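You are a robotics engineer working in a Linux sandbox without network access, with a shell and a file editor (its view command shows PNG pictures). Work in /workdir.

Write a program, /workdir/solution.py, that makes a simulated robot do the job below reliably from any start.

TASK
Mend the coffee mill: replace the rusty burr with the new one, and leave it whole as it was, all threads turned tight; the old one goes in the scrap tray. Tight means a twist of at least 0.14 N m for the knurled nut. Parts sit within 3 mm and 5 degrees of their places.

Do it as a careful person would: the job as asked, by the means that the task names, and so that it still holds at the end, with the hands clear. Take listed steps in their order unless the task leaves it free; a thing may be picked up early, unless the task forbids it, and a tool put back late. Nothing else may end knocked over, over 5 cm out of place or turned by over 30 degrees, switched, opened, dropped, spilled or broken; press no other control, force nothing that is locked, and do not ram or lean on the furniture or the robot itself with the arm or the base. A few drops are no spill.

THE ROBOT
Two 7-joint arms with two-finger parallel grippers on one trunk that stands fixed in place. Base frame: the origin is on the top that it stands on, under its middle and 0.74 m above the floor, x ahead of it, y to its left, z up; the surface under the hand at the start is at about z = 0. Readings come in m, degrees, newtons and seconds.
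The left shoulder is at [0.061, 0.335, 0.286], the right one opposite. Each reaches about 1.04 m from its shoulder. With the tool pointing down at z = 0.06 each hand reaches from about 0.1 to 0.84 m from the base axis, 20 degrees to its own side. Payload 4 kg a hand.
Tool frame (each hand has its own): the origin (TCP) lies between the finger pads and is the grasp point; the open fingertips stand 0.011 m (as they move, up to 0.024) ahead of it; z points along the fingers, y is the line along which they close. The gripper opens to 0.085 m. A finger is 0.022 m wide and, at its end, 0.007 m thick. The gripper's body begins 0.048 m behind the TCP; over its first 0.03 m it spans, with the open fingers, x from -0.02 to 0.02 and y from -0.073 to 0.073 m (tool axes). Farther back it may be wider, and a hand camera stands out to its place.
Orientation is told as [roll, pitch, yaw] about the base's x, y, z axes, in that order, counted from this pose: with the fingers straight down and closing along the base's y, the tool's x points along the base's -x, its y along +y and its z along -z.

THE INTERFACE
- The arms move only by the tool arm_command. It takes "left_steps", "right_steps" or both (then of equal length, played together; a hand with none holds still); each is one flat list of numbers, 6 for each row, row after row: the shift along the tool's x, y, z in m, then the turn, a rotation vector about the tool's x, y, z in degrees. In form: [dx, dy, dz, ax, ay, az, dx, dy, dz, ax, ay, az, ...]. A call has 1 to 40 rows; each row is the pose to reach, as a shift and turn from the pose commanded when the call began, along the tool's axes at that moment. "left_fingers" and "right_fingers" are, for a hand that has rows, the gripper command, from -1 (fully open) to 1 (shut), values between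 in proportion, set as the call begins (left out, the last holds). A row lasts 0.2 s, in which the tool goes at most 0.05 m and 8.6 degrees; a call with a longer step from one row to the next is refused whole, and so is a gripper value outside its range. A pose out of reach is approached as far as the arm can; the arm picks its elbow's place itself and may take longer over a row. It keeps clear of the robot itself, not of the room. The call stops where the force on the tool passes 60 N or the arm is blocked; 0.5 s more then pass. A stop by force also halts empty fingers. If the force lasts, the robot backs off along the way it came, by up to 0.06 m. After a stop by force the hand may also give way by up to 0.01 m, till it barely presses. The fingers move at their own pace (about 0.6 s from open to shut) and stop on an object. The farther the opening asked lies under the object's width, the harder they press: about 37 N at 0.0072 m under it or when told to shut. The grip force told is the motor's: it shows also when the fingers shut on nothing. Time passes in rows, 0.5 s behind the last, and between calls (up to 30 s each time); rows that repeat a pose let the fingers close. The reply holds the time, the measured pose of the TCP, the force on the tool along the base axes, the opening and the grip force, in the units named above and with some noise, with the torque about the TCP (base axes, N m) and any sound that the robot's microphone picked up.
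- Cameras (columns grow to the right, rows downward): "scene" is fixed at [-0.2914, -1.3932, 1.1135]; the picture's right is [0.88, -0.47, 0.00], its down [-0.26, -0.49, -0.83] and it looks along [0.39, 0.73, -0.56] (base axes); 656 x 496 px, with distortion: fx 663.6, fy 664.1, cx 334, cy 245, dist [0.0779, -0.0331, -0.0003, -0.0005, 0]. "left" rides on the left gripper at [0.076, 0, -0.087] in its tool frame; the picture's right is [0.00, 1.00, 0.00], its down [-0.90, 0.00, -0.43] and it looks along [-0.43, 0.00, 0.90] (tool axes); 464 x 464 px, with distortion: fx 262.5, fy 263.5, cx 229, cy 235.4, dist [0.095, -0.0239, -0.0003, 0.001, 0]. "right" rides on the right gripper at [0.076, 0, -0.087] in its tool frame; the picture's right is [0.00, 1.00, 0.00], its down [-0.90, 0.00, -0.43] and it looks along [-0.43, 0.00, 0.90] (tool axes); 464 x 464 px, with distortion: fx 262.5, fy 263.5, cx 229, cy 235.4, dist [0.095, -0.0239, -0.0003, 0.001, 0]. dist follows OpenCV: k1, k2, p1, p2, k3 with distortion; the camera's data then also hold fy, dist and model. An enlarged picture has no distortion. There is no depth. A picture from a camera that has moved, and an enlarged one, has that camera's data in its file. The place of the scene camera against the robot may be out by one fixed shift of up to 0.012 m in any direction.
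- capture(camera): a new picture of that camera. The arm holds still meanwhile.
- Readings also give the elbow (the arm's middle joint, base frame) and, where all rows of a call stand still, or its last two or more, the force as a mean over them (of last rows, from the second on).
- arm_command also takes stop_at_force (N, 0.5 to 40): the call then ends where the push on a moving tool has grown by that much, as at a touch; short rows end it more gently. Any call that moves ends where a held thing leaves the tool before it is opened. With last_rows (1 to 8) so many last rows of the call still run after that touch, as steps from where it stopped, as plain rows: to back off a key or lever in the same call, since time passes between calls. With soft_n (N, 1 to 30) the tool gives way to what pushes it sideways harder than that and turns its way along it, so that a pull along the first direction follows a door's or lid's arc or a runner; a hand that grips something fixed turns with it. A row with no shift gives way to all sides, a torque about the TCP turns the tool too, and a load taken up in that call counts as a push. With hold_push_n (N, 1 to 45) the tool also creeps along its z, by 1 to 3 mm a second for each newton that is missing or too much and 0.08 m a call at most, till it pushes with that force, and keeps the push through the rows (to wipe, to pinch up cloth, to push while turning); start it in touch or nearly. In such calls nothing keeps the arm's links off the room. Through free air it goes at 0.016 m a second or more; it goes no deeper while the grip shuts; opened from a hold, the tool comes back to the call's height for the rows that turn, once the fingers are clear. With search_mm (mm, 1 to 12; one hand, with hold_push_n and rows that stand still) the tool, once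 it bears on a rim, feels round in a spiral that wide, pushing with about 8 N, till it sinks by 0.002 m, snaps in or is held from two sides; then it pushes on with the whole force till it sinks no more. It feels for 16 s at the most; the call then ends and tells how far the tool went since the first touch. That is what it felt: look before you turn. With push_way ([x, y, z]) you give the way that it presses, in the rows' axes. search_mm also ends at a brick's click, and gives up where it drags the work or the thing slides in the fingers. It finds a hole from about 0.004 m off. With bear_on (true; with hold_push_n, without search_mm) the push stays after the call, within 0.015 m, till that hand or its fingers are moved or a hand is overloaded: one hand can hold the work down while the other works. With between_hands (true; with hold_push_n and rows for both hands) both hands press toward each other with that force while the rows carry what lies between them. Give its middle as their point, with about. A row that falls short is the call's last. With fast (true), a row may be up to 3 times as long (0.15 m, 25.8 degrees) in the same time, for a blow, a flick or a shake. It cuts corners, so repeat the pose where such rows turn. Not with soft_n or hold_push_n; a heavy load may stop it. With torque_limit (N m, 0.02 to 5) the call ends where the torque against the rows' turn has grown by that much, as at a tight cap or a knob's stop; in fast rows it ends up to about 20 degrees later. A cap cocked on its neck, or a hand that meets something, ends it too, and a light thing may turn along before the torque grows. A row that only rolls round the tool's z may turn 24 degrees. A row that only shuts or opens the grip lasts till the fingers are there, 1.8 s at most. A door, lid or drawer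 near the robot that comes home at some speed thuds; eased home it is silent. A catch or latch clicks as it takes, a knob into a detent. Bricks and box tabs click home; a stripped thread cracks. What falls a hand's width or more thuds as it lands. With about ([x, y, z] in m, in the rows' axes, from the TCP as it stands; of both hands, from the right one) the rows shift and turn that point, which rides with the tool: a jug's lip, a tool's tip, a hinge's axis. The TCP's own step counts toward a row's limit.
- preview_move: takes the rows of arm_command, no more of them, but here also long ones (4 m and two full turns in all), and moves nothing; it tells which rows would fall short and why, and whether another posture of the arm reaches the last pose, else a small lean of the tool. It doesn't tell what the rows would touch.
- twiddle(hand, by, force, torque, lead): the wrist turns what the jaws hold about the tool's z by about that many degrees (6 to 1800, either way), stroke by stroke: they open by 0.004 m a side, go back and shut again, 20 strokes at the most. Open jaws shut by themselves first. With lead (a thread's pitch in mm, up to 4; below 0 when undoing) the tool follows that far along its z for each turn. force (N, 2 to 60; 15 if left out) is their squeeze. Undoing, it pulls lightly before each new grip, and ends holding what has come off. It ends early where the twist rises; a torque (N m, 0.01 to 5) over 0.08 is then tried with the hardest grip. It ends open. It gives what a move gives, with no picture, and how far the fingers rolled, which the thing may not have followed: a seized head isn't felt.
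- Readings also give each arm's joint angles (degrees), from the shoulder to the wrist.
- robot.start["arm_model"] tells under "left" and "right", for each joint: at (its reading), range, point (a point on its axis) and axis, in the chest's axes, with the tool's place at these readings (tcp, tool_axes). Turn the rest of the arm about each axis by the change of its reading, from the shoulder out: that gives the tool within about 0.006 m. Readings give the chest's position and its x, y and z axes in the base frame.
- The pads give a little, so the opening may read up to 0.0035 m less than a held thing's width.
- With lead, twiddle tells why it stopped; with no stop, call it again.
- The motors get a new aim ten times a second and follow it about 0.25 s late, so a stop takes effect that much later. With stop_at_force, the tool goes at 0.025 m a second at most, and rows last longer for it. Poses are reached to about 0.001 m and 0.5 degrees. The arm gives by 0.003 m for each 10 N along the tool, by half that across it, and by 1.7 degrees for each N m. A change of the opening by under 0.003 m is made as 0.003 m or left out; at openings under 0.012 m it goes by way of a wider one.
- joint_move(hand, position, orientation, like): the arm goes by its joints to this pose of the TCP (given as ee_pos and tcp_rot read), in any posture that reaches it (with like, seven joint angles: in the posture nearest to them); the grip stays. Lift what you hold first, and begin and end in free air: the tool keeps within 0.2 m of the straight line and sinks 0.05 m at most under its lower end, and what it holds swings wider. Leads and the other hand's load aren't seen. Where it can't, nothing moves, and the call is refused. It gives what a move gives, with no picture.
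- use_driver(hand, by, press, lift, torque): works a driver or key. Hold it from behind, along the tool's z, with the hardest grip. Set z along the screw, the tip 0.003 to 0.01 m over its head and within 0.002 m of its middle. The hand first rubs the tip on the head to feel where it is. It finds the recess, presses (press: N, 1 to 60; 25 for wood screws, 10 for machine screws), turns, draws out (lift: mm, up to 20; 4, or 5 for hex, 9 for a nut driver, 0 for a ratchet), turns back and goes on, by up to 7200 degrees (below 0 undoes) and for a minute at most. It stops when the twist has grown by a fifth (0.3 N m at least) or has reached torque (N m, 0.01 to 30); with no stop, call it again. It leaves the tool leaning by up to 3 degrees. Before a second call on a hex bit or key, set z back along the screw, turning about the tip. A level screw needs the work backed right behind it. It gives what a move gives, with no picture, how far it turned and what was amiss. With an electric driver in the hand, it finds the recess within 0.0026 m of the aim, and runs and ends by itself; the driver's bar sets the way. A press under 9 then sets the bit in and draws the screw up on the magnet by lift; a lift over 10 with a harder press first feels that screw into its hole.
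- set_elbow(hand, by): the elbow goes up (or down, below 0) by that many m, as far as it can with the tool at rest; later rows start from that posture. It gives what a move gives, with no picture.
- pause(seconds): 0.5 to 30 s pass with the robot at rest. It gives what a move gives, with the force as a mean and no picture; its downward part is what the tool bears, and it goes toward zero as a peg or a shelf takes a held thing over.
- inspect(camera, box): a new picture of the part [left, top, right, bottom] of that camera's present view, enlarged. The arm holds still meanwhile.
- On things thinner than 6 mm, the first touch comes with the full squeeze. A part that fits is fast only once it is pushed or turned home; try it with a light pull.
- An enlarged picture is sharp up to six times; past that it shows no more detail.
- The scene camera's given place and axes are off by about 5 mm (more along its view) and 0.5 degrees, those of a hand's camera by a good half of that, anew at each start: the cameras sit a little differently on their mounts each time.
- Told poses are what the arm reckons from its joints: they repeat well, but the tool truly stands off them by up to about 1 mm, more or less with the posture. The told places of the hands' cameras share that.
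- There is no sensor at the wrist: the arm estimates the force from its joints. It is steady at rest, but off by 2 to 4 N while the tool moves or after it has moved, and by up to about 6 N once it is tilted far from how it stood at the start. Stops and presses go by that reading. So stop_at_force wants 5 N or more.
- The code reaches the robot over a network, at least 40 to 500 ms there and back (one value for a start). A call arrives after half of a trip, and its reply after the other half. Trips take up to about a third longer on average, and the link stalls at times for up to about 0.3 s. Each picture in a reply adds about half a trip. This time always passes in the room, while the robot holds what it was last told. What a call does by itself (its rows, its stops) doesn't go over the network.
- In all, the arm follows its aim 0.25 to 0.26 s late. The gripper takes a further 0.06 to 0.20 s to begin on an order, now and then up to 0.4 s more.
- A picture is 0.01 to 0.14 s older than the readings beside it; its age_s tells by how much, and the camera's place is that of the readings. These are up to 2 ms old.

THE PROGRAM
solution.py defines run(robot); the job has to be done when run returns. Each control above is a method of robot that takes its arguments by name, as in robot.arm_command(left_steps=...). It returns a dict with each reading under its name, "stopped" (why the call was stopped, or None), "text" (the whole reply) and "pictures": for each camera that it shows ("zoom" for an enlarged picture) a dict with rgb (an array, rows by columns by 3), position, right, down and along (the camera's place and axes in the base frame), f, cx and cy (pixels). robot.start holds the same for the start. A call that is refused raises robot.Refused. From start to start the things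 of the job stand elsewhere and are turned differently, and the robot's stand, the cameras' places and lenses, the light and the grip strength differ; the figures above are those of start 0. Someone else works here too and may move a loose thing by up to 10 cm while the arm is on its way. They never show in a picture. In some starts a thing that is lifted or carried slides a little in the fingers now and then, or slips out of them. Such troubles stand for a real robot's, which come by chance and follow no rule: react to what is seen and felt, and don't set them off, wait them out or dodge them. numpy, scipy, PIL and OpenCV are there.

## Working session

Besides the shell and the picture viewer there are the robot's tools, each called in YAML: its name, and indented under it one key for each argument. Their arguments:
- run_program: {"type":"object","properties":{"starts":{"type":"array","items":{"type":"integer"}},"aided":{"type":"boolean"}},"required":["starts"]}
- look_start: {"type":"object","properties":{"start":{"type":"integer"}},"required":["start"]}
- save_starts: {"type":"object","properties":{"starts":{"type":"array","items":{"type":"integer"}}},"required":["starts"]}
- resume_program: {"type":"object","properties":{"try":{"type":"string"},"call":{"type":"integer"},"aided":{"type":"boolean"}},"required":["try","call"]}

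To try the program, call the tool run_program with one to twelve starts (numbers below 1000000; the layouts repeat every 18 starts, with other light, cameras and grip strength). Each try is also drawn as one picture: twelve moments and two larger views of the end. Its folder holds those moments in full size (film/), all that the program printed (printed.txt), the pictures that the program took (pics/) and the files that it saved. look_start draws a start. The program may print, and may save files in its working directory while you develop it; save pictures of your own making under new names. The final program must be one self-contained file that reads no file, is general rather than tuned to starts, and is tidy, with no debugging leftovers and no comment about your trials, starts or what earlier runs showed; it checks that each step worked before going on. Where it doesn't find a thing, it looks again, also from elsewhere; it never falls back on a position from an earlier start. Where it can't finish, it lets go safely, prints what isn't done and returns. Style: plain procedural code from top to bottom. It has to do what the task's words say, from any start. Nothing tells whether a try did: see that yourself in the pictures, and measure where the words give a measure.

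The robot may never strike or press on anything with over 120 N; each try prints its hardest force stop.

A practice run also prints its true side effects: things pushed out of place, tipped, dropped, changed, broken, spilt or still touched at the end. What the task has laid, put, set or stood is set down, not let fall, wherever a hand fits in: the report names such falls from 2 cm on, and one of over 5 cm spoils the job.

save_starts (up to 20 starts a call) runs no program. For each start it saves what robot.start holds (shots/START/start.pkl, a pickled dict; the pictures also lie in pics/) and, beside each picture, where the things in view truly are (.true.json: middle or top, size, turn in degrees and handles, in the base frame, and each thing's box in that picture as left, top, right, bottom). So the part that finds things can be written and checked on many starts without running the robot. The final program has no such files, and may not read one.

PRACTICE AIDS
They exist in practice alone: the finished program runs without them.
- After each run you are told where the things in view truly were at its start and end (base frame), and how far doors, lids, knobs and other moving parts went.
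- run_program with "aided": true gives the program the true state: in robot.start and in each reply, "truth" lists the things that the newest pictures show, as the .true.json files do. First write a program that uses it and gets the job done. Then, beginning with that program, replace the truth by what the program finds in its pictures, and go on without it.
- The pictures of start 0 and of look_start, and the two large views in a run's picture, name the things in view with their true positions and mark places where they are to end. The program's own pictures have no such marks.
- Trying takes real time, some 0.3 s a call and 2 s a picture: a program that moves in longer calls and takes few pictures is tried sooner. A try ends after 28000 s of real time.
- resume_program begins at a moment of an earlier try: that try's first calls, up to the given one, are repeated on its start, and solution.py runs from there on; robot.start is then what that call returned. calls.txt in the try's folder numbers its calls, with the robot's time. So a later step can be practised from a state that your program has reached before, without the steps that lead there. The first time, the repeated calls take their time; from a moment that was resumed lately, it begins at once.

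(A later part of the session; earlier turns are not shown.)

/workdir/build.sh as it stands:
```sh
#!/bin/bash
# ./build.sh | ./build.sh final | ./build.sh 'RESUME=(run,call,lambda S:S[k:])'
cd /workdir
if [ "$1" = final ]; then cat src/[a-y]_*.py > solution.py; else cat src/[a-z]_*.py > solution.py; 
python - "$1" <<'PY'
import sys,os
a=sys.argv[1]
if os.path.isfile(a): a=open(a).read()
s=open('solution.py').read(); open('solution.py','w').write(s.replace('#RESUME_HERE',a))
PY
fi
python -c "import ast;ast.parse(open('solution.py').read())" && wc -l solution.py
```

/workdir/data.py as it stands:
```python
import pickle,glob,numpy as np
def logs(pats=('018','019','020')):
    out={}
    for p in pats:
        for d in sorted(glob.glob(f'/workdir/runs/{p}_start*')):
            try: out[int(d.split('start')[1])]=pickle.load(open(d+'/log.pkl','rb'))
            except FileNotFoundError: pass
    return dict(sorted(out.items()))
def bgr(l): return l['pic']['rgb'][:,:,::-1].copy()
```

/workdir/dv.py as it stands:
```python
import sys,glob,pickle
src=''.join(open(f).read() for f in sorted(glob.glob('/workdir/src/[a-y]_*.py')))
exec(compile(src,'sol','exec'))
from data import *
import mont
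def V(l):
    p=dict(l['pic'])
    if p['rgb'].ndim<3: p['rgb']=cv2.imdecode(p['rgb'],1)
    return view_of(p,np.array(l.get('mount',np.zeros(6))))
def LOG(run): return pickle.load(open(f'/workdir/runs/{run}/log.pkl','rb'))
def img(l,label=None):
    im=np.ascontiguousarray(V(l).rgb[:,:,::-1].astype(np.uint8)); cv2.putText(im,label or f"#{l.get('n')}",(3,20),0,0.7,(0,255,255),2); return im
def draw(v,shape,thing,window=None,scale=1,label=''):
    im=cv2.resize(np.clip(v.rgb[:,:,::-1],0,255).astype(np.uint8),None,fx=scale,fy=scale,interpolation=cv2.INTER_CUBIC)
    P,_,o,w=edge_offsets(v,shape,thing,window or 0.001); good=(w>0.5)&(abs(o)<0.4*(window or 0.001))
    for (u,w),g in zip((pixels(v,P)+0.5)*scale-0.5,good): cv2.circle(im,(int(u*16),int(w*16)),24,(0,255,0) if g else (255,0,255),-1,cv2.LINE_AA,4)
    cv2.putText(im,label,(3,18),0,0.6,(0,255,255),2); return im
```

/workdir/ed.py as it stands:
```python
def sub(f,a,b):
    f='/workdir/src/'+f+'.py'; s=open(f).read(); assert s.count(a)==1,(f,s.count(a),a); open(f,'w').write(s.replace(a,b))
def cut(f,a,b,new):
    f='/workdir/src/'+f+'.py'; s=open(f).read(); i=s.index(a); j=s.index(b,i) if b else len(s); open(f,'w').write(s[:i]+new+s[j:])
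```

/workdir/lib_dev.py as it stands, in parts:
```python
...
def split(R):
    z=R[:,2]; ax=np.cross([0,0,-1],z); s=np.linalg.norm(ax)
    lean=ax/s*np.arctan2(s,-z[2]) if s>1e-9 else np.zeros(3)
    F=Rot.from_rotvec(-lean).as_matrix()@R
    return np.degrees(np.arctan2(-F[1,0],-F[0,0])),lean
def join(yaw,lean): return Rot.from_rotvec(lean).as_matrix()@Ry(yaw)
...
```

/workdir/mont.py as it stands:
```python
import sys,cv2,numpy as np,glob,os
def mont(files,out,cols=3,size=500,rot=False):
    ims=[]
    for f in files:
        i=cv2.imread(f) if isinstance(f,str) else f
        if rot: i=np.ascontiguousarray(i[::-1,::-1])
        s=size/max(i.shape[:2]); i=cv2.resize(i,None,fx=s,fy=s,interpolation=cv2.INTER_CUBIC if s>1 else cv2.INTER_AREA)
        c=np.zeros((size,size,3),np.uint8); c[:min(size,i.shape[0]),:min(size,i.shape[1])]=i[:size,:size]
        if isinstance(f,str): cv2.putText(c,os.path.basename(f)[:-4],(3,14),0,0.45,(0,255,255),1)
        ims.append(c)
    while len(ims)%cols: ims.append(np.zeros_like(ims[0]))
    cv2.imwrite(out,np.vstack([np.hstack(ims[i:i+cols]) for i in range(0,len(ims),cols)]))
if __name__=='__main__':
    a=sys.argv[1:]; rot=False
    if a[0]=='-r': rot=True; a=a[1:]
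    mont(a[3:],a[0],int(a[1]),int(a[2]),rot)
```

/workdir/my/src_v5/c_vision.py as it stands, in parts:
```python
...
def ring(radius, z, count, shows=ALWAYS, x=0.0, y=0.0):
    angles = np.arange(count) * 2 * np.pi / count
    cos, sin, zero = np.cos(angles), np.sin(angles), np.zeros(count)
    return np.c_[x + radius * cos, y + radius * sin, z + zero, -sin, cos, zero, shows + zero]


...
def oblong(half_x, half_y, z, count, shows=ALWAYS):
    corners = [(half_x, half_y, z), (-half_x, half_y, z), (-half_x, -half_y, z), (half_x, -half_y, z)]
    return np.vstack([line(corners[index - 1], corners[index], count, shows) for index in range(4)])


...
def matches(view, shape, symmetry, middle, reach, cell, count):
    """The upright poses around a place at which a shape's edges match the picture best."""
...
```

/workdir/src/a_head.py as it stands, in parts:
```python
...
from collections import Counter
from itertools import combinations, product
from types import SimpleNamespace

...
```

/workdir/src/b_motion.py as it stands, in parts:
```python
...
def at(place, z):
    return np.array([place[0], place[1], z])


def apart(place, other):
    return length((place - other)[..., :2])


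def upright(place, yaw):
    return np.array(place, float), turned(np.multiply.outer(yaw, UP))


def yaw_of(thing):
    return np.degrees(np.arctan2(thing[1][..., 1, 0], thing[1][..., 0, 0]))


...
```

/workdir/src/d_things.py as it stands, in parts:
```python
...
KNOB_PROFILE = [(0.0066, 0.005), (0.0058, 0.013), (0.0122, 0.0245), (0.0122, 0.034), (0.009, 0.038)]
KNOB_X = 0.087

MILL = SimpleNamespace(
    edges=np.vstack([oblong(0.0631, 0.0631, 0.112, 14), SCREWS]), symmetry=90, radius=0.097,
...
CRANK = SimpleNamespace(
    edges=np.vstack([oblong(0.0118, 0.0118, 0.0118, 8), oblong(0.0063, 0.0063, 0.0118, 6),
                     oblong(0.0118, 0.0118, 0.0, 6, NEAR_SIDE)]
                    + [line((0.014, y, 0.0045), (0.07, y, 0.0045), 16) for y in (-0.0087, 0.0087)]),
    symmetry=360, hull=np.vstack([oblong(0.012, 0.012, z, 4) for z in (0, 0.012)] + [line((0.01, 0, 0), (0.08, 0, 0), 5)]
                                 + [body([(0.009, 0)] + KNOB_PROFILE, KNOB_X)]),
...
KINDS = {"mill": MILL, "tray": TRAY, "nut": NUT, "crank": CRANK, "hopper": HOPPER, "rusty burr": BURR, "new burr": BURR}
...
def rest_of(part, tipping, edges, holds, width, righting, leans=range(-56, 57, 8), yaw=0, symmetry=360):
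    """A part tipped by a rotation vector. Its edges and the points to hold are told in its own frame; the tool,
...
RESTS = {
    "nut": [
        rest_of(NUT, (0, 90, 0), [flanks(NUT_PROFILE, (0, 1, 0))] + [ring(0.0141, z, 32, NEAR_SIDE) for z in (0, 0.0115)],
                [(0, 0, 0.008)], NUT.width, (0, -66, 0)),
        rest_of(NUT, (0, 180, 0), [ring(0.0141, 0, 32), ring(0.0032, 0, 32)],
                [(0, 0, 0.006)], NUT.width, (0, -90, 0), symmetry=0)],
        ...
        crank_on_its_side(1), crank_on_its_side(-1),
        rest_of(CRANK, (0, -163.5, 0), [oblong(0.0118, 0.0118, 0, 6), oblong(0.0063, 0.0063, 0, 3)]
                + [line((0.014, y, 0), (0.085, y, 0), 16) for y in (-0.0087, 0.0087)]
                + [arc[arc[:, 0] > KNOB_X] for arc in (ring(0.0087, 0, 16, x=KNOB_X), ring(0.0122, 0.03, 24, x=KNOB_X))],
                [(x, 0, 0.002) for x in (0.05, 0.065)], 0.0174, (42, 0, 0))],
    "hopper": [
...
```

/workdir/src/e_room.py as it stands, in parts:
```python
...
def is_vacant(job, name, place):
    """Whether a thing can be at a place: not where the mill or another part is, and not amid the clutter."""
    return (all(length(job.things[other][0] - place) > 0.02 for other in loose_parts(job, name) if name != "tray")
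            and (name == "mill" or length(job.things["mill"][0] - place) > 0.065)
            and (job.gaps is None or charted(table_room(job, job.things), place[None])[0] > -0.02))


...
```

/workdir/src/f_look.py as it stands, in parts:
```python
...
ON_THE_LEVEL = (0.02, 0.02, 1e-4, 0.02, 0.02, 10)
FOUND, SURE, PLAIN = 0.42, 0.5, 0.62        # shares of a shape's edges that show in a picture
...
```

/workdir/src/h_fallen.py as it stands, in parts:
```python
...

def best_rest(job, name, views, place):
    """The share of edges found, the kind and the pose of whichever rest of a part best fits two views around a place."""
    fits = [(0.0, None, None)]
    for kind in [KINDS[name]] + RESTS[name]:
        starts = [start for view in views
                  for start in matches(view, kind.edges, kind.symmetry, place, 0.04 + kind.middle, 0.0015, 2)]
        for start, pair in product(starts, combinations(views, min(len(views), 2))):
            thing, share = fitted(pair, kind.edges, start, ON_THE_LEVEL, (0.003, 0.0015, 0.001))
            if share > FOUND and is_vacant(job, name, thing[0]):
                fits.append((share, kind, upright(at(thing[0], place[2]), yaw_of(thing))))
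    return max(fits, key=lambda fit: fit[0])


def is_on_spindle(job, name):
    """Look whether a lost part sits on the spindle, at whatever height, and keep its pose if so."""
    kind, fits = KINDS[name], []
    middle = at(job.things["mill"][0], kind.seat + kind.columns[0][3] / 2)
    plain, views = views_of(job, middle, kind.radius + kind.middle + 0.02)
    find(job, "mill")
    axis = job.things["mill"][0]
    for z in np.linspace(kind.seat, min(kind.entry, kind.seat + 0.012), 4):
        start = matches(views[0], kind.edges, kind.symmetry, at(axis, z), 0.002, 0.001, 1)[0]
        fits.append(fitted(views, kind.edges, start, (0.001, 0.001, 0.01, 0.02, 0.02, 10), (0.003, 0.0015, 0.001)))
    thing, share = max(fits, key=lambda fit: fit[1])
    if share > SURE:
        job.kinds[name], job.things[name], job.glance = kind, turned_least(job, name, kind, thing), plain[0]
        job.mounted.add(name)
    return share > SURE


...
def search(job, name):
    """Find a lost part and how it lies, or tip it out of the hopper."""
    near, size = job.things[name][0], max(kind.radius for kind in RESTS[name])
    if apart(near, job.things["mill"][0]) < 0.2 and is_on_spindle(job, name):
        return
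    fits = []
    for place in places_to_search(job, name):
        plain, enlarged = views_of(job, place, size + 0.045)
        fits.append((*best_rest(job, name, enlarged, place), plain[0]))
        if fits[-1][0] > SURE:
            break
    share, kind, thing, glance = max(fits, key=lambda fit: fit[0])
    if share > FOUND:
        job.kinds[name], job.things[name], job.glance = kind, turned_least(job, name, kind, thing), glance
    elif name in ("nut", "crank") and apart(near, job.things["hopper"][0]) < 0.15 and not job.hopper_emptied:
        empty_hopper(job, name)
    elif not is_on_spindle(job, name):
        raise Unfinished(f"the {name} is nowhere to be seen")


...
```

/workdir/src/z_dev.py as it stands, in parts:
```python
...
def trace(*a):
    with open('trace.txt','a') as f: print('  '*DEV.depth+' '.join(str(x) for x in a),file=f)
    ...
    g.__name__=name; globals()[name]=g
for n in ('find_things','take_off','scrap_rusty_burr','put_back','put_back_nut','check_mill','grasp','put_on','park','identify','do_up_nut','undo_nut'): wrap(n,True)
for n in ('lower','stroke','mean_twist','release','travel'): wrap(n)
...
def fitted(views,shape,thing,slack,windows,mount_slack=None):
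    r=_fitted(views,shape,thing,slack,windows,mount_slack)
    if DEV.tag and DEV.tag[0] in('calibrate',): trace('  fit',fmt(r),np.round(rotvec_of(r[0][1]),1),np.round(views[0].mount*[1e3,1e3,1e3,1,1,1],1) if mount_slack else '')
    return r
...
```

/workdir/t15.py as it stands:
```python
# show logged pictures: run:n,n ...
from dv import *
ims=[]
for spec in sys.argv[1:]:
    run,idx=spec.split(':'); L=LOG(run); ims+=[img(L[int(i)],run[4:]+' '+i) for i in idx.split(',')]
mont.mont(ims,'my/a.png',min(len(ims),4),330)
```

resume_program:
  try: "runs/042_start27"
  call: 196
  aided: true

```text
start 27: the program ran to its end; ended at 889 s after 217 calls; force stops 0; side effects: handmill worn was dropped, not set down; picture: runs/047_start27/film.png
truly, at the start (base frame, m): coffee mill middle [0.231, -0.046, 0.103], turned -133.0 degrees; grounds drawer middle [0.218, -0.034, 0.044], turned -133.0 degrees; new burr middle [0.129, 0.125, 0.041], turned -48.0 degrees; copper hopper middle [0.231, -0.046, 0.144], turned -133.0 degrees; mill crank middle [0.201, -0.078, 0.201], turned -133.0 degrees; knurled nut middle [0.231, -0.046, 0.205], turned -133.0 degrees; rusty burr middle [0.231, -0.046, 0.154], turned -133.0 degrees; stoneware weight middle [0.295, 0.303, 0.013], turned -90.0 degrees; leaflet middle [0.508, -0.172, 0.133], turned -89.0 degrees; press grid middle [0.31, 0.39, 0.016], turned -90.0 degrees; orange t-shirt middle [0.707, 0.281, 0.036], its own corners (two of the hem, then the upper outer ends) [[0.786, 0.285, 0.005], [0.714, 0.277, 0.005], [0.658, 0.379, 0.005], [0.762, 0.204, 0.005]], the middle of its top edge [0.623, 0.304, 0.009], 20% lying open
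truly, at the end (base frame, m): coffee mill middle [0.231, -0.046, 0.103], turned -133.0 degrees; grounds drawer middle [0.218, -0.034, 0.044], turned -133.0 degrees; new burr middle [0.129, 0.125, 0.041], turned -48.0 degrees; copper hopper middle [0.351, 0.119, 0.031], turned -118.0 degrees; mill crank middle [0.312, -0.216, 0.019], turned -121.0 degrees; knurled nut middle [0.231, 0.139, 0.009], turned 87.0 degrees; rusty burr middle [0.535, 0.025, 0.017], turned 43.0 degrees
truly, parts that move: red mailer left lid wing turns from 90 (shut) to 0 (open) degrees: 0 at the start, 0 to 0 on the way, 0 at the end; red mailer left back ear turns from 90 (shut) to 0 (open) degrees: 0 at the start, 0 to 0 on the way, 0 at the end; red mailer left inner wall turns from 90 (shut) to 0 (open) degrees: 0 at the start, 0 to 0 on the way, 0 at the end; red mailer left wall top turns from 90 (shut) to 0 (open) degrees: 0 at the start, 0 to 0 on the way, 0 at the end; red mailer left outer wall turns from 90 (shut) to 0 (open) degrees: -0 at the start, -0 to -0 on the way, -0 at the end; red mailer lid turns from 90 (shut) to 0 (open) degrees: -0 at the start, -0 to -0 on the way, -0 at the end; red mailer back wall turns from 90 (shut) to 0 (open) degrees: -0 at the start, -0 to -0 on the way, -0 at the end; red mailer tuck flap turns from 90 (shut) to 0 (open) degrees: -0 at the start, -0 to -0 on the way, -0 at the end
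  search rusty burr lost [707  38   0]  | true 535,25 z[-0.019, 0.052] y43.0 t98
Stopped: the rusty burr is nowhere to be seen. Not done: find the rusty burr again; put the rusty burr in the scrap tray; put on the new burr; put on the hopper; put on the crank; put on the nut and turn it tight; check the mill.
```

```bash
cd /workdir; grep 'best_rest\|newly' runs/046_start31/trace.txt runs/044_start35/trace.txt runs/047_start27/trace.txt | sed -e 's/  t=.*//; s/runs.//; s/.trace.txt//' | cut -c1-170 | head -50; cat > t20.py <<'E'
from dv import *
def rate(name,views,place,edges_up=None):
    out=[]
    for kind in [KINDS[name]]+RESTS[name]:
        E=kind.edges if edges_up is None or kind is not KINDS[name] else edges_up
        fits=[fitted(views,E,s,ON_THE_LEVEL,(0.003,0.0015,0.001)) for v in views for s in matches(v,E,kind.symmetry,place,0.04+kind.middle,0.0015,2)]
        th,s=max(fits,key=lambda f:f[1])
        out.append(f"{s:.2f}:"+'/'.join(f"{fitted([v],E,th,[1e-6]*6,(0.001,))[1]:.2f}" for v in views))
    return out
if __name__=='__main__':
  up=np.vstack([CRANK.edges,ring(0.0122,0.031,40,x=KNOB_X)])
  for run,place,k in (('046_start31',(0.414,0.133,0),-1),('046_start31',(0.12,-0.24,0),None),('043_start32',(0.475,0.088,0),None),('044_start35',(0.1,-0.044,0),None)):
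    L=[l for l in LOG(run) if l['call']=='inspect' and l['tag'][0] in('search','closer_look') and l['opening']>0.08 and l['held'] is None and apart(l['pose'][0],np.array(place))<0.085 and l['pose'][0][2]>0.33]
    vs=[V(l) for l in L[:3]]; print(run,[l['n'] for l in L]); print(rate('crank',vs,np.array(place))); print(rate('crank',vs,np.array(place),up)[0])
E
python t20.py
```

```text
046_start31:best_rest [0.229, -0.066, 0.0] -> 0.0000 None
046_start31:. newly_covered [crank ] -> [[0.105, -0.266, 0.0]]
046_start31:best_rest [0.105, -0.266, 0.0] -> 0.6121 P(119.1,-242.2,0.0 y-127.8 t0.0)
046_start31:best_rest [0.414, 0.133, 0.0] -> 0.5133 P(453.6,101.5,0.0 y151.4 t0.0)
044_start35:best_rest [0.199, 0.031, 0.0] -> 0.0000 None
044_start35:. newly_covered [crank ] -> []
044_start35:. newly_covered [crank ] -> [[0.091, -0.045, 0.0]]
044_start35:best_rest [0.091, -0.045, 0.0] -> 0.5932 P(62.1,-44.9,0.0 y-1.2 t0.0)
047_start27:best_rest [0.707, 0.038, 0.0] -> 0.0000 None
047_start27:best_rest [0.74, -0.081, 0.004] -> 0.0000 None
047_start27:. newly_covered [rusty burr ] -> [[0.506, 0.052, 0.0]]
047_start27:best_rest [0.506, 0.052, 0.0] -> 0.0000 None
047_start27:. newly_covered [rusty burr ] -> [[0.996, 0.498, 0.0] [1.039, 0.428, 0.0]]
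047_start27:best_rest [1.039, 0.428, 0.0] -> 0.0000 None
047_start27:best_rest [0.996, 0.498, 0.0] -> 0.0000 None
047_start27:. newly_covered [rusty burr ] -> [[0.242, -0.497, 0.0]]
047_start27:best_rest [0.242, -0.497, 0.0] -> 0.0000 None
047_start27:. newly_covered [rusty burr ] -> [[0.522, 0.062, 0.0]]
047_start27:. newly_covered [rusty burr ] -> [[0.098, -0.305, 0.0] [0.521, 0.063, 0.0]]
047_start27:best_rest [0.098, -0.305, 0.0] -> 0.0000 None
047_start27:. newly_covered [rusty burr ] -> [[0.272, 0.11, 0.0] [0.509, 0.052, 0.0]]
047_start27:best_rest [0.272, 0.11, 0.0] -> 0.0000 None
047_start27:. newly_covered [rusty burr ] -> [[0.295, 0.276, 0.0]]
047_start27:best_rest [0.295, 0.276, 0.0] -> 0.0000 None
047_start27:. newly_covered [rusty burr ] -> [[0.298, 0.518, 0.0] [0.613, 0.446, 0.0] [0.755, 0.445, 0.0] [0.848, 0.431, 0.0]]
047_start27:best_rest [0.755, 0.445, 0.0] -> 0.0000 None
047_start27:best_rest [0.848, 0.431, 0.0] -> 0.0000 None
047_start27:best_rest [0.613, 0.446, 0.0] -> 0.0000 None
047_start27:best_rest [0.298, 0.518, 0.0] -> 0.0000 None
047_start27:. newly_covered [rusty burr ] -> []
047_start27:. newly_covered [rusty burr ] -> []
047_start27:. newly_covered [rusty burr ] -> []
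047_start27:. newly_covered [rusty burr ] -> []
047_start27:. newly_covered [rusty burr ] -> [[0.256, 0.553, 0.0]]
047_start27:best_rest [0.256, 0.553, 0.0] -> 0.0000 None
047_start27:. newly_covered [rusty burr ] -> []
046_start31 [22, 24, 26]
['0.40:0.51/0.31/0.38', '0.25:0.29/0.24/0.19', '0.23:0.26/0.21/0.21', '0.39:0.48/0.18/0.50']
0.40:0.48/0.38/0.27
046_start31 [16, 18, 20]
['0.51:0.51/0.30/0.70', '0.20:0.22/0.21/0.15', '0.24:0.33/0.17/0.20', '0.59:0.63/0.43/0.71']
0.41:0.34/0.38/0.50
043_start32 [9, 11, 13, 15]
['0.66:0.60/0.67/0.74', '0.26:0.28/0.30/0.22', '0.28:0.31/0.27/0.26', '0.47:0.44/0.44/0.52']
0.60:0.51/0.55/0.73
044_start35 [17, 19, 21, 29]
['0.47:0.37/0.58/0.43', '0.20:0.26/0.11/0.24', '0.16:0.15/0.15/0.17', '0.22:0.35/0.08/0.24']
0.34:0.31/0.34/0.36
```

```bash
cd /workdir; python - <<'E'
from dv import *
L=LOG('046_start31'); vs=[V(L[n]) for n in (22,24,26)]; place=np.array((0.414,0.133,0)); ims=[]
for kind in (CRANK,RESTS['crank'][2]):
    fits=[fitted(vs,kind.edges,s,ON_THE_LEVEL,(0.003,0.0015,0.001)) for v in vs for s in matches(v,kind.edges,kind.symmetry,place,0.04+kind.middle,0.0015,2)]
    th,s=max(fits,key=lambda f:f[1]); print([(np.round(f[0][0][:2],3),round(yaw_of(f[0])),round(f[1],2)) for f in fits])
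    ims+=[draw(v,kind.edges,th,scale=2)[150:780,150:780] for v in vs]
mont.mont(ims,'my/a.png',3,480)
E
```

```text
[(array([0.454, 0.103]), 153, np.float32(0.4)), (array([0.374, 0.146]), -30, np.float32(0.21)), (array([0.454, 0.103]), 153, np.float32(0.4)), (array([0.373, 0.144]), -27, np.float32(0.27)), (array([0.454, 0.103]), 153, np.float32(0.4)), (array([0.437, 0.108]), 149, np.float32(0.29))]
[(array([0.413, 0.125]), -28, np.float32(0.39)), (array([0.399, 0.132]), 153, np.float32(0.26)), (array([0.413, 0.125]), -28, np.float32(0.39)), (array([0.397, 0.133]), -27, np.float32(0.28)), (array([0.413, 0.125]), -28, np.float32(0.38)), (array([0.397, 0.133]), -27, np.float32(0.28))]
```

View /workdir/my/a.png

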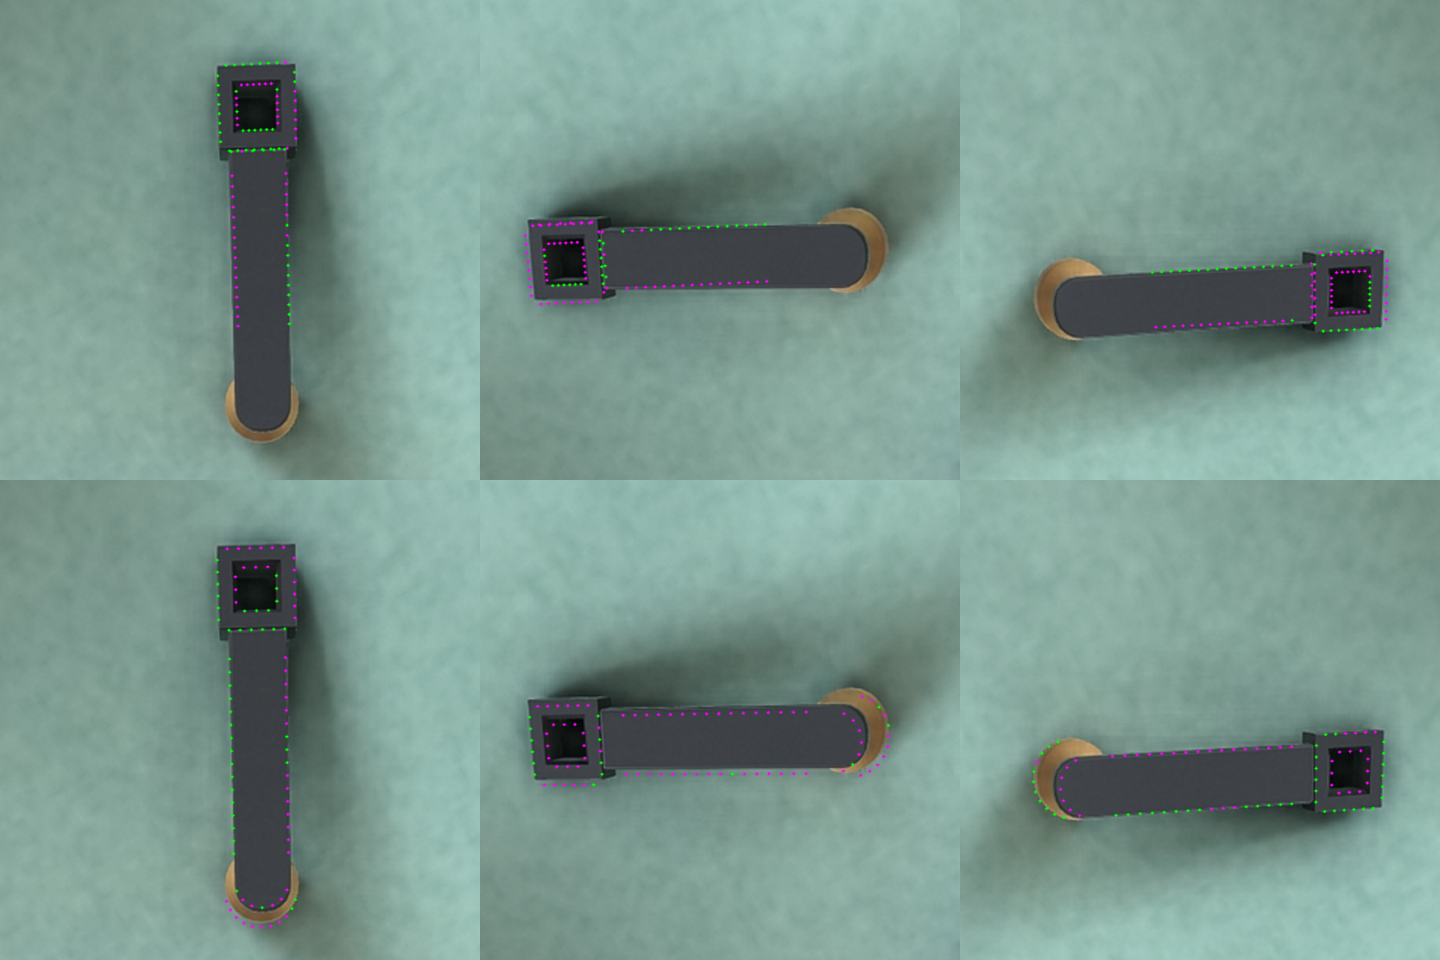

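```bash
cd /workdir; cat > t21.py <<'E'
from dv import *
import os,re
TN={'mill':'coffee mill','nut':'knurled nut','crank':'mill crank','hopper':'copper hopper','rusty burr':'rusty burr','new burr':'new burr','tray':'handmill scrap'}
def cases():
  np.random.seed(1)
  for d in sorted(glob.glob('runs/0[345]*')):
    run=os.path.basename(d)
    if run<'035' or not os.path.exists(d+'/log.pkl'): continue
    L=None; T=open(d+'/trace.txt').read().split('\n'); name=None
    for i,line in enumerate(T):
        m=re.search(r"STATE \d+ \('find_again', \('(.*?)'|SLIP (.*?) P",line)
        if m: name=m.group(1) or m.group(2)
        m=re.search(r'best_rest \[(.*?)\] -> (\S+)',line)
        if not m or not name: continue
        k=3 if run>='043' else 2
        ns=[int(x) for x in re.findall(r'#(\d+) inspect','\n'.join(T[max(i-3*k,0):i]))][-k:]
        if len(ns)<2: continue
        L=L or LOG(run); place=np.array(eval(m.group(1))); t=L[ns[0]]['truth'].get(TN[name])
        there=t and apart(np.array(t['centre']),place)<0.05
        if not there and np.random.rand()<0.6: continue
        vs=[V(L[n]) for n in ns]
        for v in vs: v.rgb=v.rgb*np.float32(np.clip(100/(np.percentile(v.rgb,70)+1),1,2.5))
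        yield run,ns,name,t['tilt'] if there else None,place,vs
def shares(name,views,place):
    out=[]
    for kind in [KINDS[name]]+RESTS[name]:
        best=0
        for start in [s for v in views for s in matches(v,kind.edges,kind.symmetry,place,0.04+kind.middle,0.0015,2)]:
            best=max(best,np.mean(sorted(fitted([v],kind.edges,start,ON_THE_LEVEL,(0.003,0.0015,0.001))[1] for v in views)[-2:]))
        out.append(f"{best:.2f}")
    return ' '.join(out)
if __name__=='__main__':
  R=[]
  for run,ns,name,tilt,place,vs in cases(): R.append((name,-1 if tilt is None else tilt,run,ns[0],shares(name,vs,place)))
  for r in sorted(R): print(*r)
E
timeout 570 python t21.py
```

```text
crank -1 035_start1 50 0.20 0.24 0.24 0.27
crank -1 042_start31 165 0.23 0.25 0.25 0.16
crank -1 042_start31 207 0.28 0.17 0.21 0.16
crank -1 042_start35 52 0.35 0.22 0.24 0.22
crank -1 045_start31 9 0.28 0.23 0.23 0.18
crank 0 035_start1 60 0.77 0.34 0.29 0.50
crank 0 042_start31 108 0.81 0.30 0.32 0.46
crank 0 042_start32 49 0.82 0.33 0.33 0.55
crank 0 043_start32 9 0.82 0.31 0.32 0.57
crank 0 044_start35 17 0.58 0.31 0.20 0.45
crank 82 035_start1 42 0.40 0.35 0.42 0.28
crank 82 042_start31 102 0.27 0.76 0.22 0.27
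crank 164 042_start31 173 0.65 0.25 0.31 0.70
crank 164 042_start31 231 0.64 0.32 0.30 0.69
crank 164 042_start31 239 0.63 0.25 0.27 0.60
crank 164 045_start31 16 0.66 0.23 0.36 0.63
crank 164 045_start31 20 0.64 0.36 0.39 0.61
crank 164 045_start31 26 0.63 0.32 0.36 0.60
crank 164 045_start31 32 0.61 0.37 0.38 0.62
crank 164 045_start31 38 0.63 0.37 0.38 0.62
crank 164 045_start31 44 0.64 0.37 0.39 0.62
crank 164 045_start31 50 0.62 0.38 0.38 0.58
crank 164 045_start31 56 0.63 0.37 0.37 0.61
crank 164 045_start31 62 0.62 0.33 0.37 0.62
crank 164 045_start31 68 0.63 0.37 0.38 0.63
crank 164 046_start31 16 0.68 0.25 0.37 0.70
crank 164 046_start31 22 0.58 0.31 0.28 0.63
hopper -1 040_start21 55 0.08 0.16 0.06
hopper 0 040_start21 63 0.88 0.27 0.18
new burr 0 042_start22 113 0.83 0.14
new burr 0 042_start29 92 0.92 0.22
new burr 100 042_start29 80 0.24 0.75
new burr 100 042_start29 86 0.32 0.82
nut -1 040_start18 34 0.00 0.02 0.01
nut -1 040_start30 54 0.13 0.32 0.09
nut 0 035_start13 123 0.73 0.47 0.38
nut 0 035_start13 145 0.74 0.53 0.46
nut 0 038_start4 8 0.82 0.45 0.36
nut 0 039_start4 8 0.81 0.44 0.43
nut 0 040_start18 38 0.77 0.48 0.44
nut 0 040_start30 94 0.81 0.49 0.48
nut 0 042_start22 57 0.80 0.42 0.38
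nut 0 042_start32 34 0.74 0.48 0.46
nut 90 037_start4 55 0.39 0.84 0.44
nut 90 040_start30 46 0.34 0.50 0.35
nut 90 040_start30 83 0.41 0.76 0.37
nut 90 042_start22 45 0.40 0.80 0.48
nut 138 035_start4 34 0.17 0.43 0.22
nut 138 037_start4 7 0.22 0.50 0.21
nut 162 042_start22 34 0.45 0.45 0.67
nut 180 037_start4 49 0.51 0.45 0.98
rusty burr -1 035_start5 72 0.17 0.25
rusty burr -1 035_start5 80 0.24 0.35
rusty burr -1 035_start9 53 0.22 0.23
rusty burr -1 040_start26 124 0.22 0.17
rusty burr -1 040_start26 128 0.20 0.32
rusty burr -1 040_start26 132 0.24 0.21
rusty burr -1 040_start26 150 0.21 0.24
rusty burr -1 040_start26 160 0.06 0.22
rusty burr -1 042_start22 93 0.18 0.15
rusty burr -1 042_start27 65 0.11 0.14
rusty burr -1 042_start27 77 0.11 0.21
rusty burr -1 042_start27 81 0.19 0.17
rusty burr -1 042_start27 85 0.13 0.27
rusty burr -1 042_start27 93 0.24 0.34
rusty burr 0 035_start5 53 0.92 0.22
rusty burr 0 035_start5 60 0.92 0.25
rusty burr 0 035_start9 57 0.89 0.24
rusty burr 0 042_start29 57 0.87 0.19
rusty burr 98 042_start27 73 0.21 0.47
rusty burr 100 035_start1 86 0.21 0.82
rusty burr 100 040_start26 112 0.24 0.36
rusty burr 100 040_start26 116 0.20 0.89
rusty burr 100 040_start26 120 0.23 0.92
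rusty burr 100 041_start26 7 0.20 0.36
rusty burr 100 041_start26 11 0.19 0.89
rusty burr 100 042_start22 97 0.24 0.91
```

```bash
cd /workdir; cat > t22.py <<'E'
from t21 import *
def br(v): v.rgb=v.rgb*np.float32(np.clip(100/(np.percentile(v.rgb,70)+1),1,2.5)); return v
def sets(spec): return [(br(V(L[n])),np.array(p)) for run,ns,p in spec for L in [LOG(run)] for n in ns]
D=sets([('046_start31',(22,24,26),(0.413,0.125,0)),('042_start31',(173,175,239,241),(0.119,-0.242,0))])
U=sets([('043_start32',(9,11,13),(0.475,0.1,0)),('042_start31',(108,110),(0.46,0.05,0)),('035_start1',(60,62),None)][:2])
def best(v,E,p,mid): return max((fitted([v],E,s,ON_THE_LEVEL,(0.003,0.0015,0.001)) for s in matches(v,E,360,p,0.02+mid,0.0015,2)),key=lambda f:f[1])
def down(inner,end,kr,kz,kx=KNOB_X):
    return rest_of(CRANK,(0,-163.5,0),[oblong(0.0118,0.0118,0,6),oblong(inner,inner,0,3)]+[line((0.014,y,0),(0.085,y,0),16) for y in(-0.0087,0.0087)]+[a[a[:,0]>KNOB_X-0.002] for a in(ring(0.0087,0,20,x=end),ring(kr,kz,24,x=kx))],[(0.05,0,0)],0.0174,(42,0,0)).edges
st=[best(v,down(0.0063,KNOB_X,0.0122,0.03),p,0)[0] for v,p in D]
def sc(E): return np.mean([fitted([v],E,s,ON_THE_LEVEL,(0.003,0.0015,0.001))[1] for (v,p),s in zip(D,st)])
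P=[0.0063,KNOB_X,0.0122,0.03]
for it in range(2):
  for i,st_ in enumerate((0.0004,0.0007,0.0005,0.002)):
    c=[(sc(down(*(P[:i]+[P[i]+k*st_]+P[i+1:]))),k) for k in range(-3,4)]; P[i]+=max(c)[1]*st_; print(i,np.round(P,4),round(max(c)[0],3))
E=down(*P); print('down on D',[round(float(best(v,E,p,0)[1]),2) for v,p in D],'on U',[round(float(best(v,E,p,0.043)[1]),2) for v,p in U])
for r,z in((0.0122,0.031),(0.0125,0.028),(0.013,0.03)):
  E=np.vstack([CRANK.edges,ring(r,z,40,x=KNOB_X)]); print('up on D',[round(float(best(v,E,p,0.043)[1]),2) for v,p in D],'on U',[round(float(best(v,E,p,0.043)[1]),2) for v,p in U])
E
python t22.py
```

```text
0 [0.0075 0.087  0.0122 0.03  ] 0.671
1 [0.0075 0.0891 0.0122 0.03  ] 0.721
2 [0.0075 0.0891 0.0117 0.03  ] 0.735
3 [0.0075 0.0891 0.0117 0.028 ] 0.746
0 [0.0075 0.0891 0.0117 0.028 ] 0.746
1 [0.0075 0.0891 0.0117 0.028 ] 0.746
2 [0.0075 0.0891 0.0117 0.028 ] 0.746
3 [0.0075 0.0891 0.0117 0.028 ] 0.746
down on D [0.84, 0.8, 0.66, 0.65, 0.84, 0.75, 0.7] on U [0.45, 0.5, 0.42, 0.42, 0.37]
up on D [0.64, 0.46, 0.37, 0.42, 0.48, 0.51, 0.38] on U [0.61, 0.68, 0.74, 0.65, 0.69]
up on D [0.58, 0.41, 0.37, 0.45, 0.49, 0.5, 0.44] on U [0.65, 0.64, 0.82, 0.71, 0.72]
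up on D [0.46, 0.48, 0.37, 0.44, 0.5, 0.5, 0.46] on U [0.63, 0.69, 0.63, 0.62, 0.64]
```

```bash
cd /workdir; python - <<'E'
from ed import *
sub('d_things','''oblong(0.0063, 0.0063, 0, 3)]''','''oblong(0.0075, 0.0075, 0, 3)]''')
sub('d_things','''(ring(0.0087, 0, 16, x=KNOB_X), ring(0.0122, 0.03, 24, x=KNOB_X))]''','''(ring(0.0087, 0, 20, x=0.0891), KNOB)]''')
sub('d_things','''KNOB_X = 0.087
''','''KNOB_X = 0.087
KNOB = ring(0.0121, 0.028, 32, x=KNOB_X)
''')
cut('h_fallen','def best_rest(','def is_on_spindle(','''def best_rest(job, name, views, place):
    """The share of edges found, the kind and the pose of whichever rest of a part best fits two of the views of a place."""
    rests = [(0.0, None, None)]
    for kind in [KINDS[name]] + RESTS[name]:
        edges = np.vstack([kind.edges, KNOB]) if kind is CRANK else kind.edges
        for start in [start for view in views for start in matches(view, edges, kind.symmetry, place, 0.04 + kind.middle, 0.0015, 2)]:
            fits = sorted((fitted([view], edges, start, ON_THE_LEVEL, (0.003, 0.0015, 0.001)) for view in views), key=lambda fit: -fit[1])
            thing = upright(at(fits[0][0][0], place[2]), yaw_of(fits[0][0]))
            if fits[0][1] > FOUND and is_vacant(job, name, thing[0]):
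                rests.append((np.mean([share for _, share in fits[:2]]), kind, thing))
    return max(rests, key=lambda rest: rest[0])


''')
sub('a_head','from itertools import combinations, product\n','')
sub('h_fallen','if fits[-1][0] > SURE:','if fits[-1][0] > PLAIN:')
E
python t15.py 047_start27:17,19,21,20
```

```text
(no output)
```

View /workdir/my/a.png

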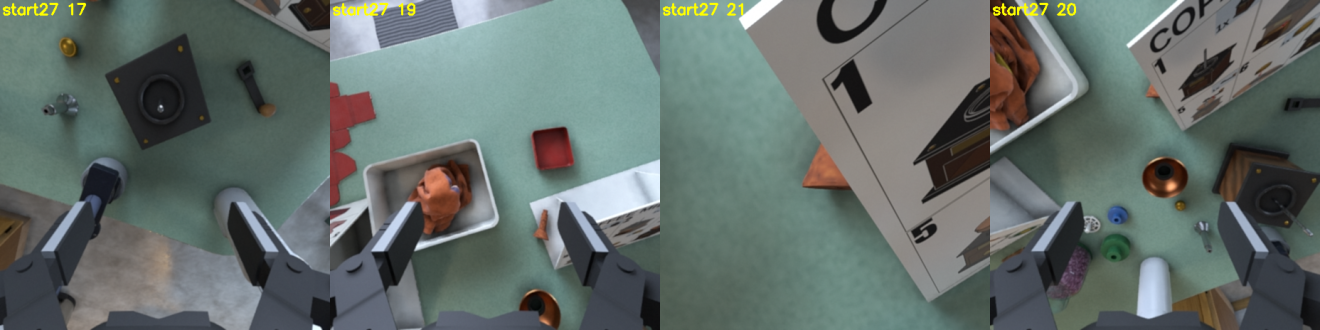

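```bash
cd /workdir; ./build.sh 'RESUME=[("runs/042_start31",402)]; UNTIL=lambda job: DEV.calls>RESUME[1]+330'
```

```text
1809 solution.py
```

resume_program:
  try: "runs/042_start31"
  call: 402
  aided: true

```text
start 31: the program ran to its end; ended at 1566 s after 479 calls; force stops 0; side effects: none; picture: runs/048_start31/film.png
truly, at the start (base frame, m): coffee mill middle [0.228, -0.067, 0.103], turned -92.0 degrees; grounds drawer middle [0.21, -0.066, 0.044], turned -92.0 degrees; new burr middle [0.281, 0.076, 0.041], turned 91.0 degrees; copper hopper middle [0.228, -0.067, 0.144], turned -92.0 degrees; mill crank middle [0.226, -0.111, 0.201], turned -92.0 degrees; knurled nut middle [0.228, -0.067, 0.205], turned -92.0 degrees; rusty burr middle [0.228, -0.067, 0.154], turned -92.0 degrees; leaflet middle [0.47, -0.254, 0.133], turned -82.0 degrees; stoneware weight middle [0.345, 0.253, 0.013], turned -90.0 degrees; press grid middle [0.36, 0.34, 0.016], turned -90.0 degrees; screw lid middle [0.255, 0.325, 0.022], turned -90.0 degrees
truly, at the end (base frame, m): coffee mill middle [0.228, -0.067, 0.103], turned -92.0 degrees; grounds drawer middle [0.21, -0.066, 0.044], turned -92.0 degrees; new burr middle [0.228, -0.067, 0.154], turned 89.0 degrees; copper hopper middle [0.228, -0.067, 0.144], turned -89.0 degrees; mill crank middle [0.226, -0.111, 0.201], turned -92.0 degrees; knurled nut middle [0.228, -0.067, 0.205], turned 124.0 degrees; rusty burr middle [0.796, -0.14, 0.045], turned -85.0 degrees; leaflet middle [0.47, -0.254, 0.133], turned -82.0 degrees; stoneware weight middle [0.345, 0.253, 0.013], turned -90.0 degrees
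truly, parts that move: red mailer tuck flap turns from 90 (shut) to 0 (open) degrees: -0 at the start, -0 to -0 on the way, -0 at the end; red mailer left lid wing turns from 90 (shut) to 0 (open) degrees: 0 at the start, 0 to 0 on the way, 0 at the end; red mailer lid turns from 90 (shut) to 0 (open) degrees: -0 at the start, -0 to -0 on the way, -0 at the end; red mailer left back ear turns from 90 (shut) to 0 (open) degrees: 0 at the start, 0 to 0 on the way, 0 at the end; red mailer back wall turns from 90 (shut) to 0 (open) degrees: -0 at the start, -0 to -0 on the way, -0 at the end; red mailer right lid wing turns from 90 (shut) to 0 (open) degrees: 0 at the start, 0 to 0 on the way, 0 at the end; red mailer right back ear turns from 90 (shut) to 0 (open) degrees: 0 at the start, 0 to 0 on the way, 0 at the end; red mailer left wall top turns from 90 (shut) to 0 (open) degrees: 0 at the start, 0 to 0 on the way, 0 at the end
  search crank 2 [ 119 -243    0]  | true 118,-242 z[-0.025, 0.042] y52.0 t164
  from [410  40   0] call 451
  search crank 2 [402  44   0]  | true 402,44 z[-0.025, 0.042] y70.0 t164
  from [543  93   0] call 476
  search crank 2 [535  95   0]  | true 536,97 z[-0.025, 0.042] y59.0 t164
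  from [458 150   0] call 501
  search crank 0 [434 124   0]  | true 435,126 z[-0.004, 0.03] y151.0 t82
  from [443  77   0] call 635
  search crank up [420  41   0]  | true 428,84 z[0.0, 0.038] y78.0 t0
```

```bash
cd /workdir; grep 'best_rest\|STATE\|stop\|< grasp\|lower' runs/048_start31/trace.txt | sed -e 's/ F\[.*//' | cut -c1-150 | head -48; grep cpu runs/048_start31/trace.txt
```

```text
STATE 403 ('find_again', ('crank',))
best_rest [0.229, -0.066, 0.0] -> 0.0000 None
best_rest [0.105, -0.265, 0.0] -> 0.8381 P(118.9,-242.6,0.0 y-127.7 t0.0)
STATE 436 ('turn_over', ('crank',))
      . lower [T(134.1,-228.0,41.2 y48 l35.4)] -> 0.0003  t=750.5 l T(133.5,-227.5,41.5 y48 l35.4)
    < grasp  -> None  t=751.7 l T(133.8,-227.4,42.4 y48 l35.4)
    . lower [T(417.1,61.5,41.2 y75 l35.4)] -> 0.0019  t=763.7 l T(416.8,61.9,43.1 y75 l35.8)
STATE 451 ('find_again', ('crank',))
best_rest [0.41, 0.04, 0.0] -> 0.8772 P(402.3,44.2,0.0 y-109.7 t0.0)
STATE 462 ('turn_over', ('crank',))
    . lower [T(411.9,60.9,42.9 y-111 l17.8)] -> -0.0007  t=811.6 l T(411.4,60.5,42.2 y-111 l17.9)
  < grasp  -> None  t=812.8 l T(412.2,60.8,42.7 y-111 l17.9)
  . lower [T(527.1,122.3,41.2 y-124 l26.9)] -> 0.0027  t=819.3 l T(528.8,122.4,43.9 y-124 l27.5)
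STATE 476 ('find_again', ('crank',))
best_rest [0.543, 0.093, 0.0] -> 0.9178 P(535.3,94.9,0.0 y-120.4 t0.0)
STATE 487 ('turn_over', ('crank',))
    . lower [T(543.6,108.6,43.5 y60 l0.0)] -> -0.0012  t=874.2 l T(543.2,108.5,42.3 y60 l0.1)
  < grasp  -> None  t=875.8 l T(543.2,108.5,42.1 y59 l0.1)
  . lower [T(426.9,137.8,39.5 y140 l42.0)] -> -0.0005  t=883.6 l T(426.7,138.0,39.0 y140 l42.0)
STATE 501 ('find_again', ('crank',))
best_rest [0.458, 0.15, 0.0] -> 0.5546 P(434.4,125.8,0.0 y151.8 t0.0)
best_rest [0.464, 0.094, 0.0] -> 0.5634 P(434.8,125.0,0.0 y151.3 t0.0)
best_rest [0.398, 0.149, 0.0] -> 0.5659 P(434.2,123.9,0.0 y151.5 t0.0)
best_rest [0.637, -0.458, 0.0] -> 0.0000 None
best_rest [0.347, 0.456, 0.0] -> 0.0000 None
best_rest [0.818, 0.475, 0.0] -> 0.0000 None
best_rest [0.928, 0.275, 0.0] -> 0.0000 None
best_rest [0.073, 0.374, 0.0] -> 0.0000 None
STATE 622 ('turn_over', ('crank',))
    . lower [T(405.2,151.6,32.0 y-121 l16.0)] -> -0.0003  t=1191.1 r T(405.4,151.4,31.7 y-121 l16.0)
  < grasp  -> None  t=1192.8 r T(405.5,151.5,32.1 y-121 l16.0)
  . lower [T(425.5,121.6,38.7 y-180 l65.1)] -> -0.0002  t=1203.5 r T(425.9,121.2,38.5 y-180 l65.0)
STATE 635 ('find_again', ('crank',))
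best_rest [0.443, 0.077, 0.0] -> 0.7822 P(420.5,41.5,0.0 y78.7 t0.0)
STATE 646 ('put_back', ('crank',))
    . lower [T(418.1,39.1,26.0 y-102 l0.0)] -> 0.0001  t=1264.6 l T(418.5,38.9,26.1 y-101 l0.2)
  < grasp  -> None  t=1265.7 l T(418.5,39.0,26.2 y-101 l0.2)
      stop: stopped in row 7 (left hand): the force on the tool changed by as much as was asked; the commanded pose now lies on the row's line, as far
      stop: stopped in row 3 (left hand): the force on the tool changed by as much as was asked; the commanded pose now lies on the row's line, as far
      stop: stopped in row 1 (left hand): the force on the tool changed by as much as was asked; the commanded pose now lies on the row's line, as far
    . lower [T(227.9,-66.3,207.1 y81 l0.4)] -> 0.0023  t=1282.0 l T(228.1,-64.8,209.4 y81 l0.5)
    . lower [T(227.2,-66.1,209.0 y81 l0.0)] -> 0.0004  t=1301.3 l T(227.6,-66.0,209.4 y82 l0.2)
  < grasp  -> None  t=1302.3 l T(227.6,-65.8,210.1 y82 l0.1)
STATE 717 ('put_back_nut', ())
    . lower [T(191.9,99.5,26.0 y-110 l0.0)] -> -0.0009  t=1330.2 r T(191.8,99.1,25.1 y-110 l0.1)
  < grasp  -> None  t=1331.9 r T(191.9,99.2,25.1 y-110 l0.1)
      stop: stopped in row 3 (right hand): the force on the tool changed by as much as was asked; the commanded pose now lies on the row's line, as fa
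    . lower [T(229.4,-67.3,227.2 y-112 l0.0)] -> 0.0036  t=1341.4 r T(230.0,-66.7,230.8 y-112 l0.1)
cpu 93.47627204599999
```

```bash
cd /workdir; python - <<'E'
from ed import *
sub('h_fallen','if fits[-1][0] > PLAIN:','if fits[-1][0] > SURE:')
sub('d_things','0.0174, (42, 0, 0))','0.0174, (56, 0, 0))')
E
rm -rf my/src_v5; cp -r src my/src_v5; ./build.sh
```

```text
1809 solution.py
```

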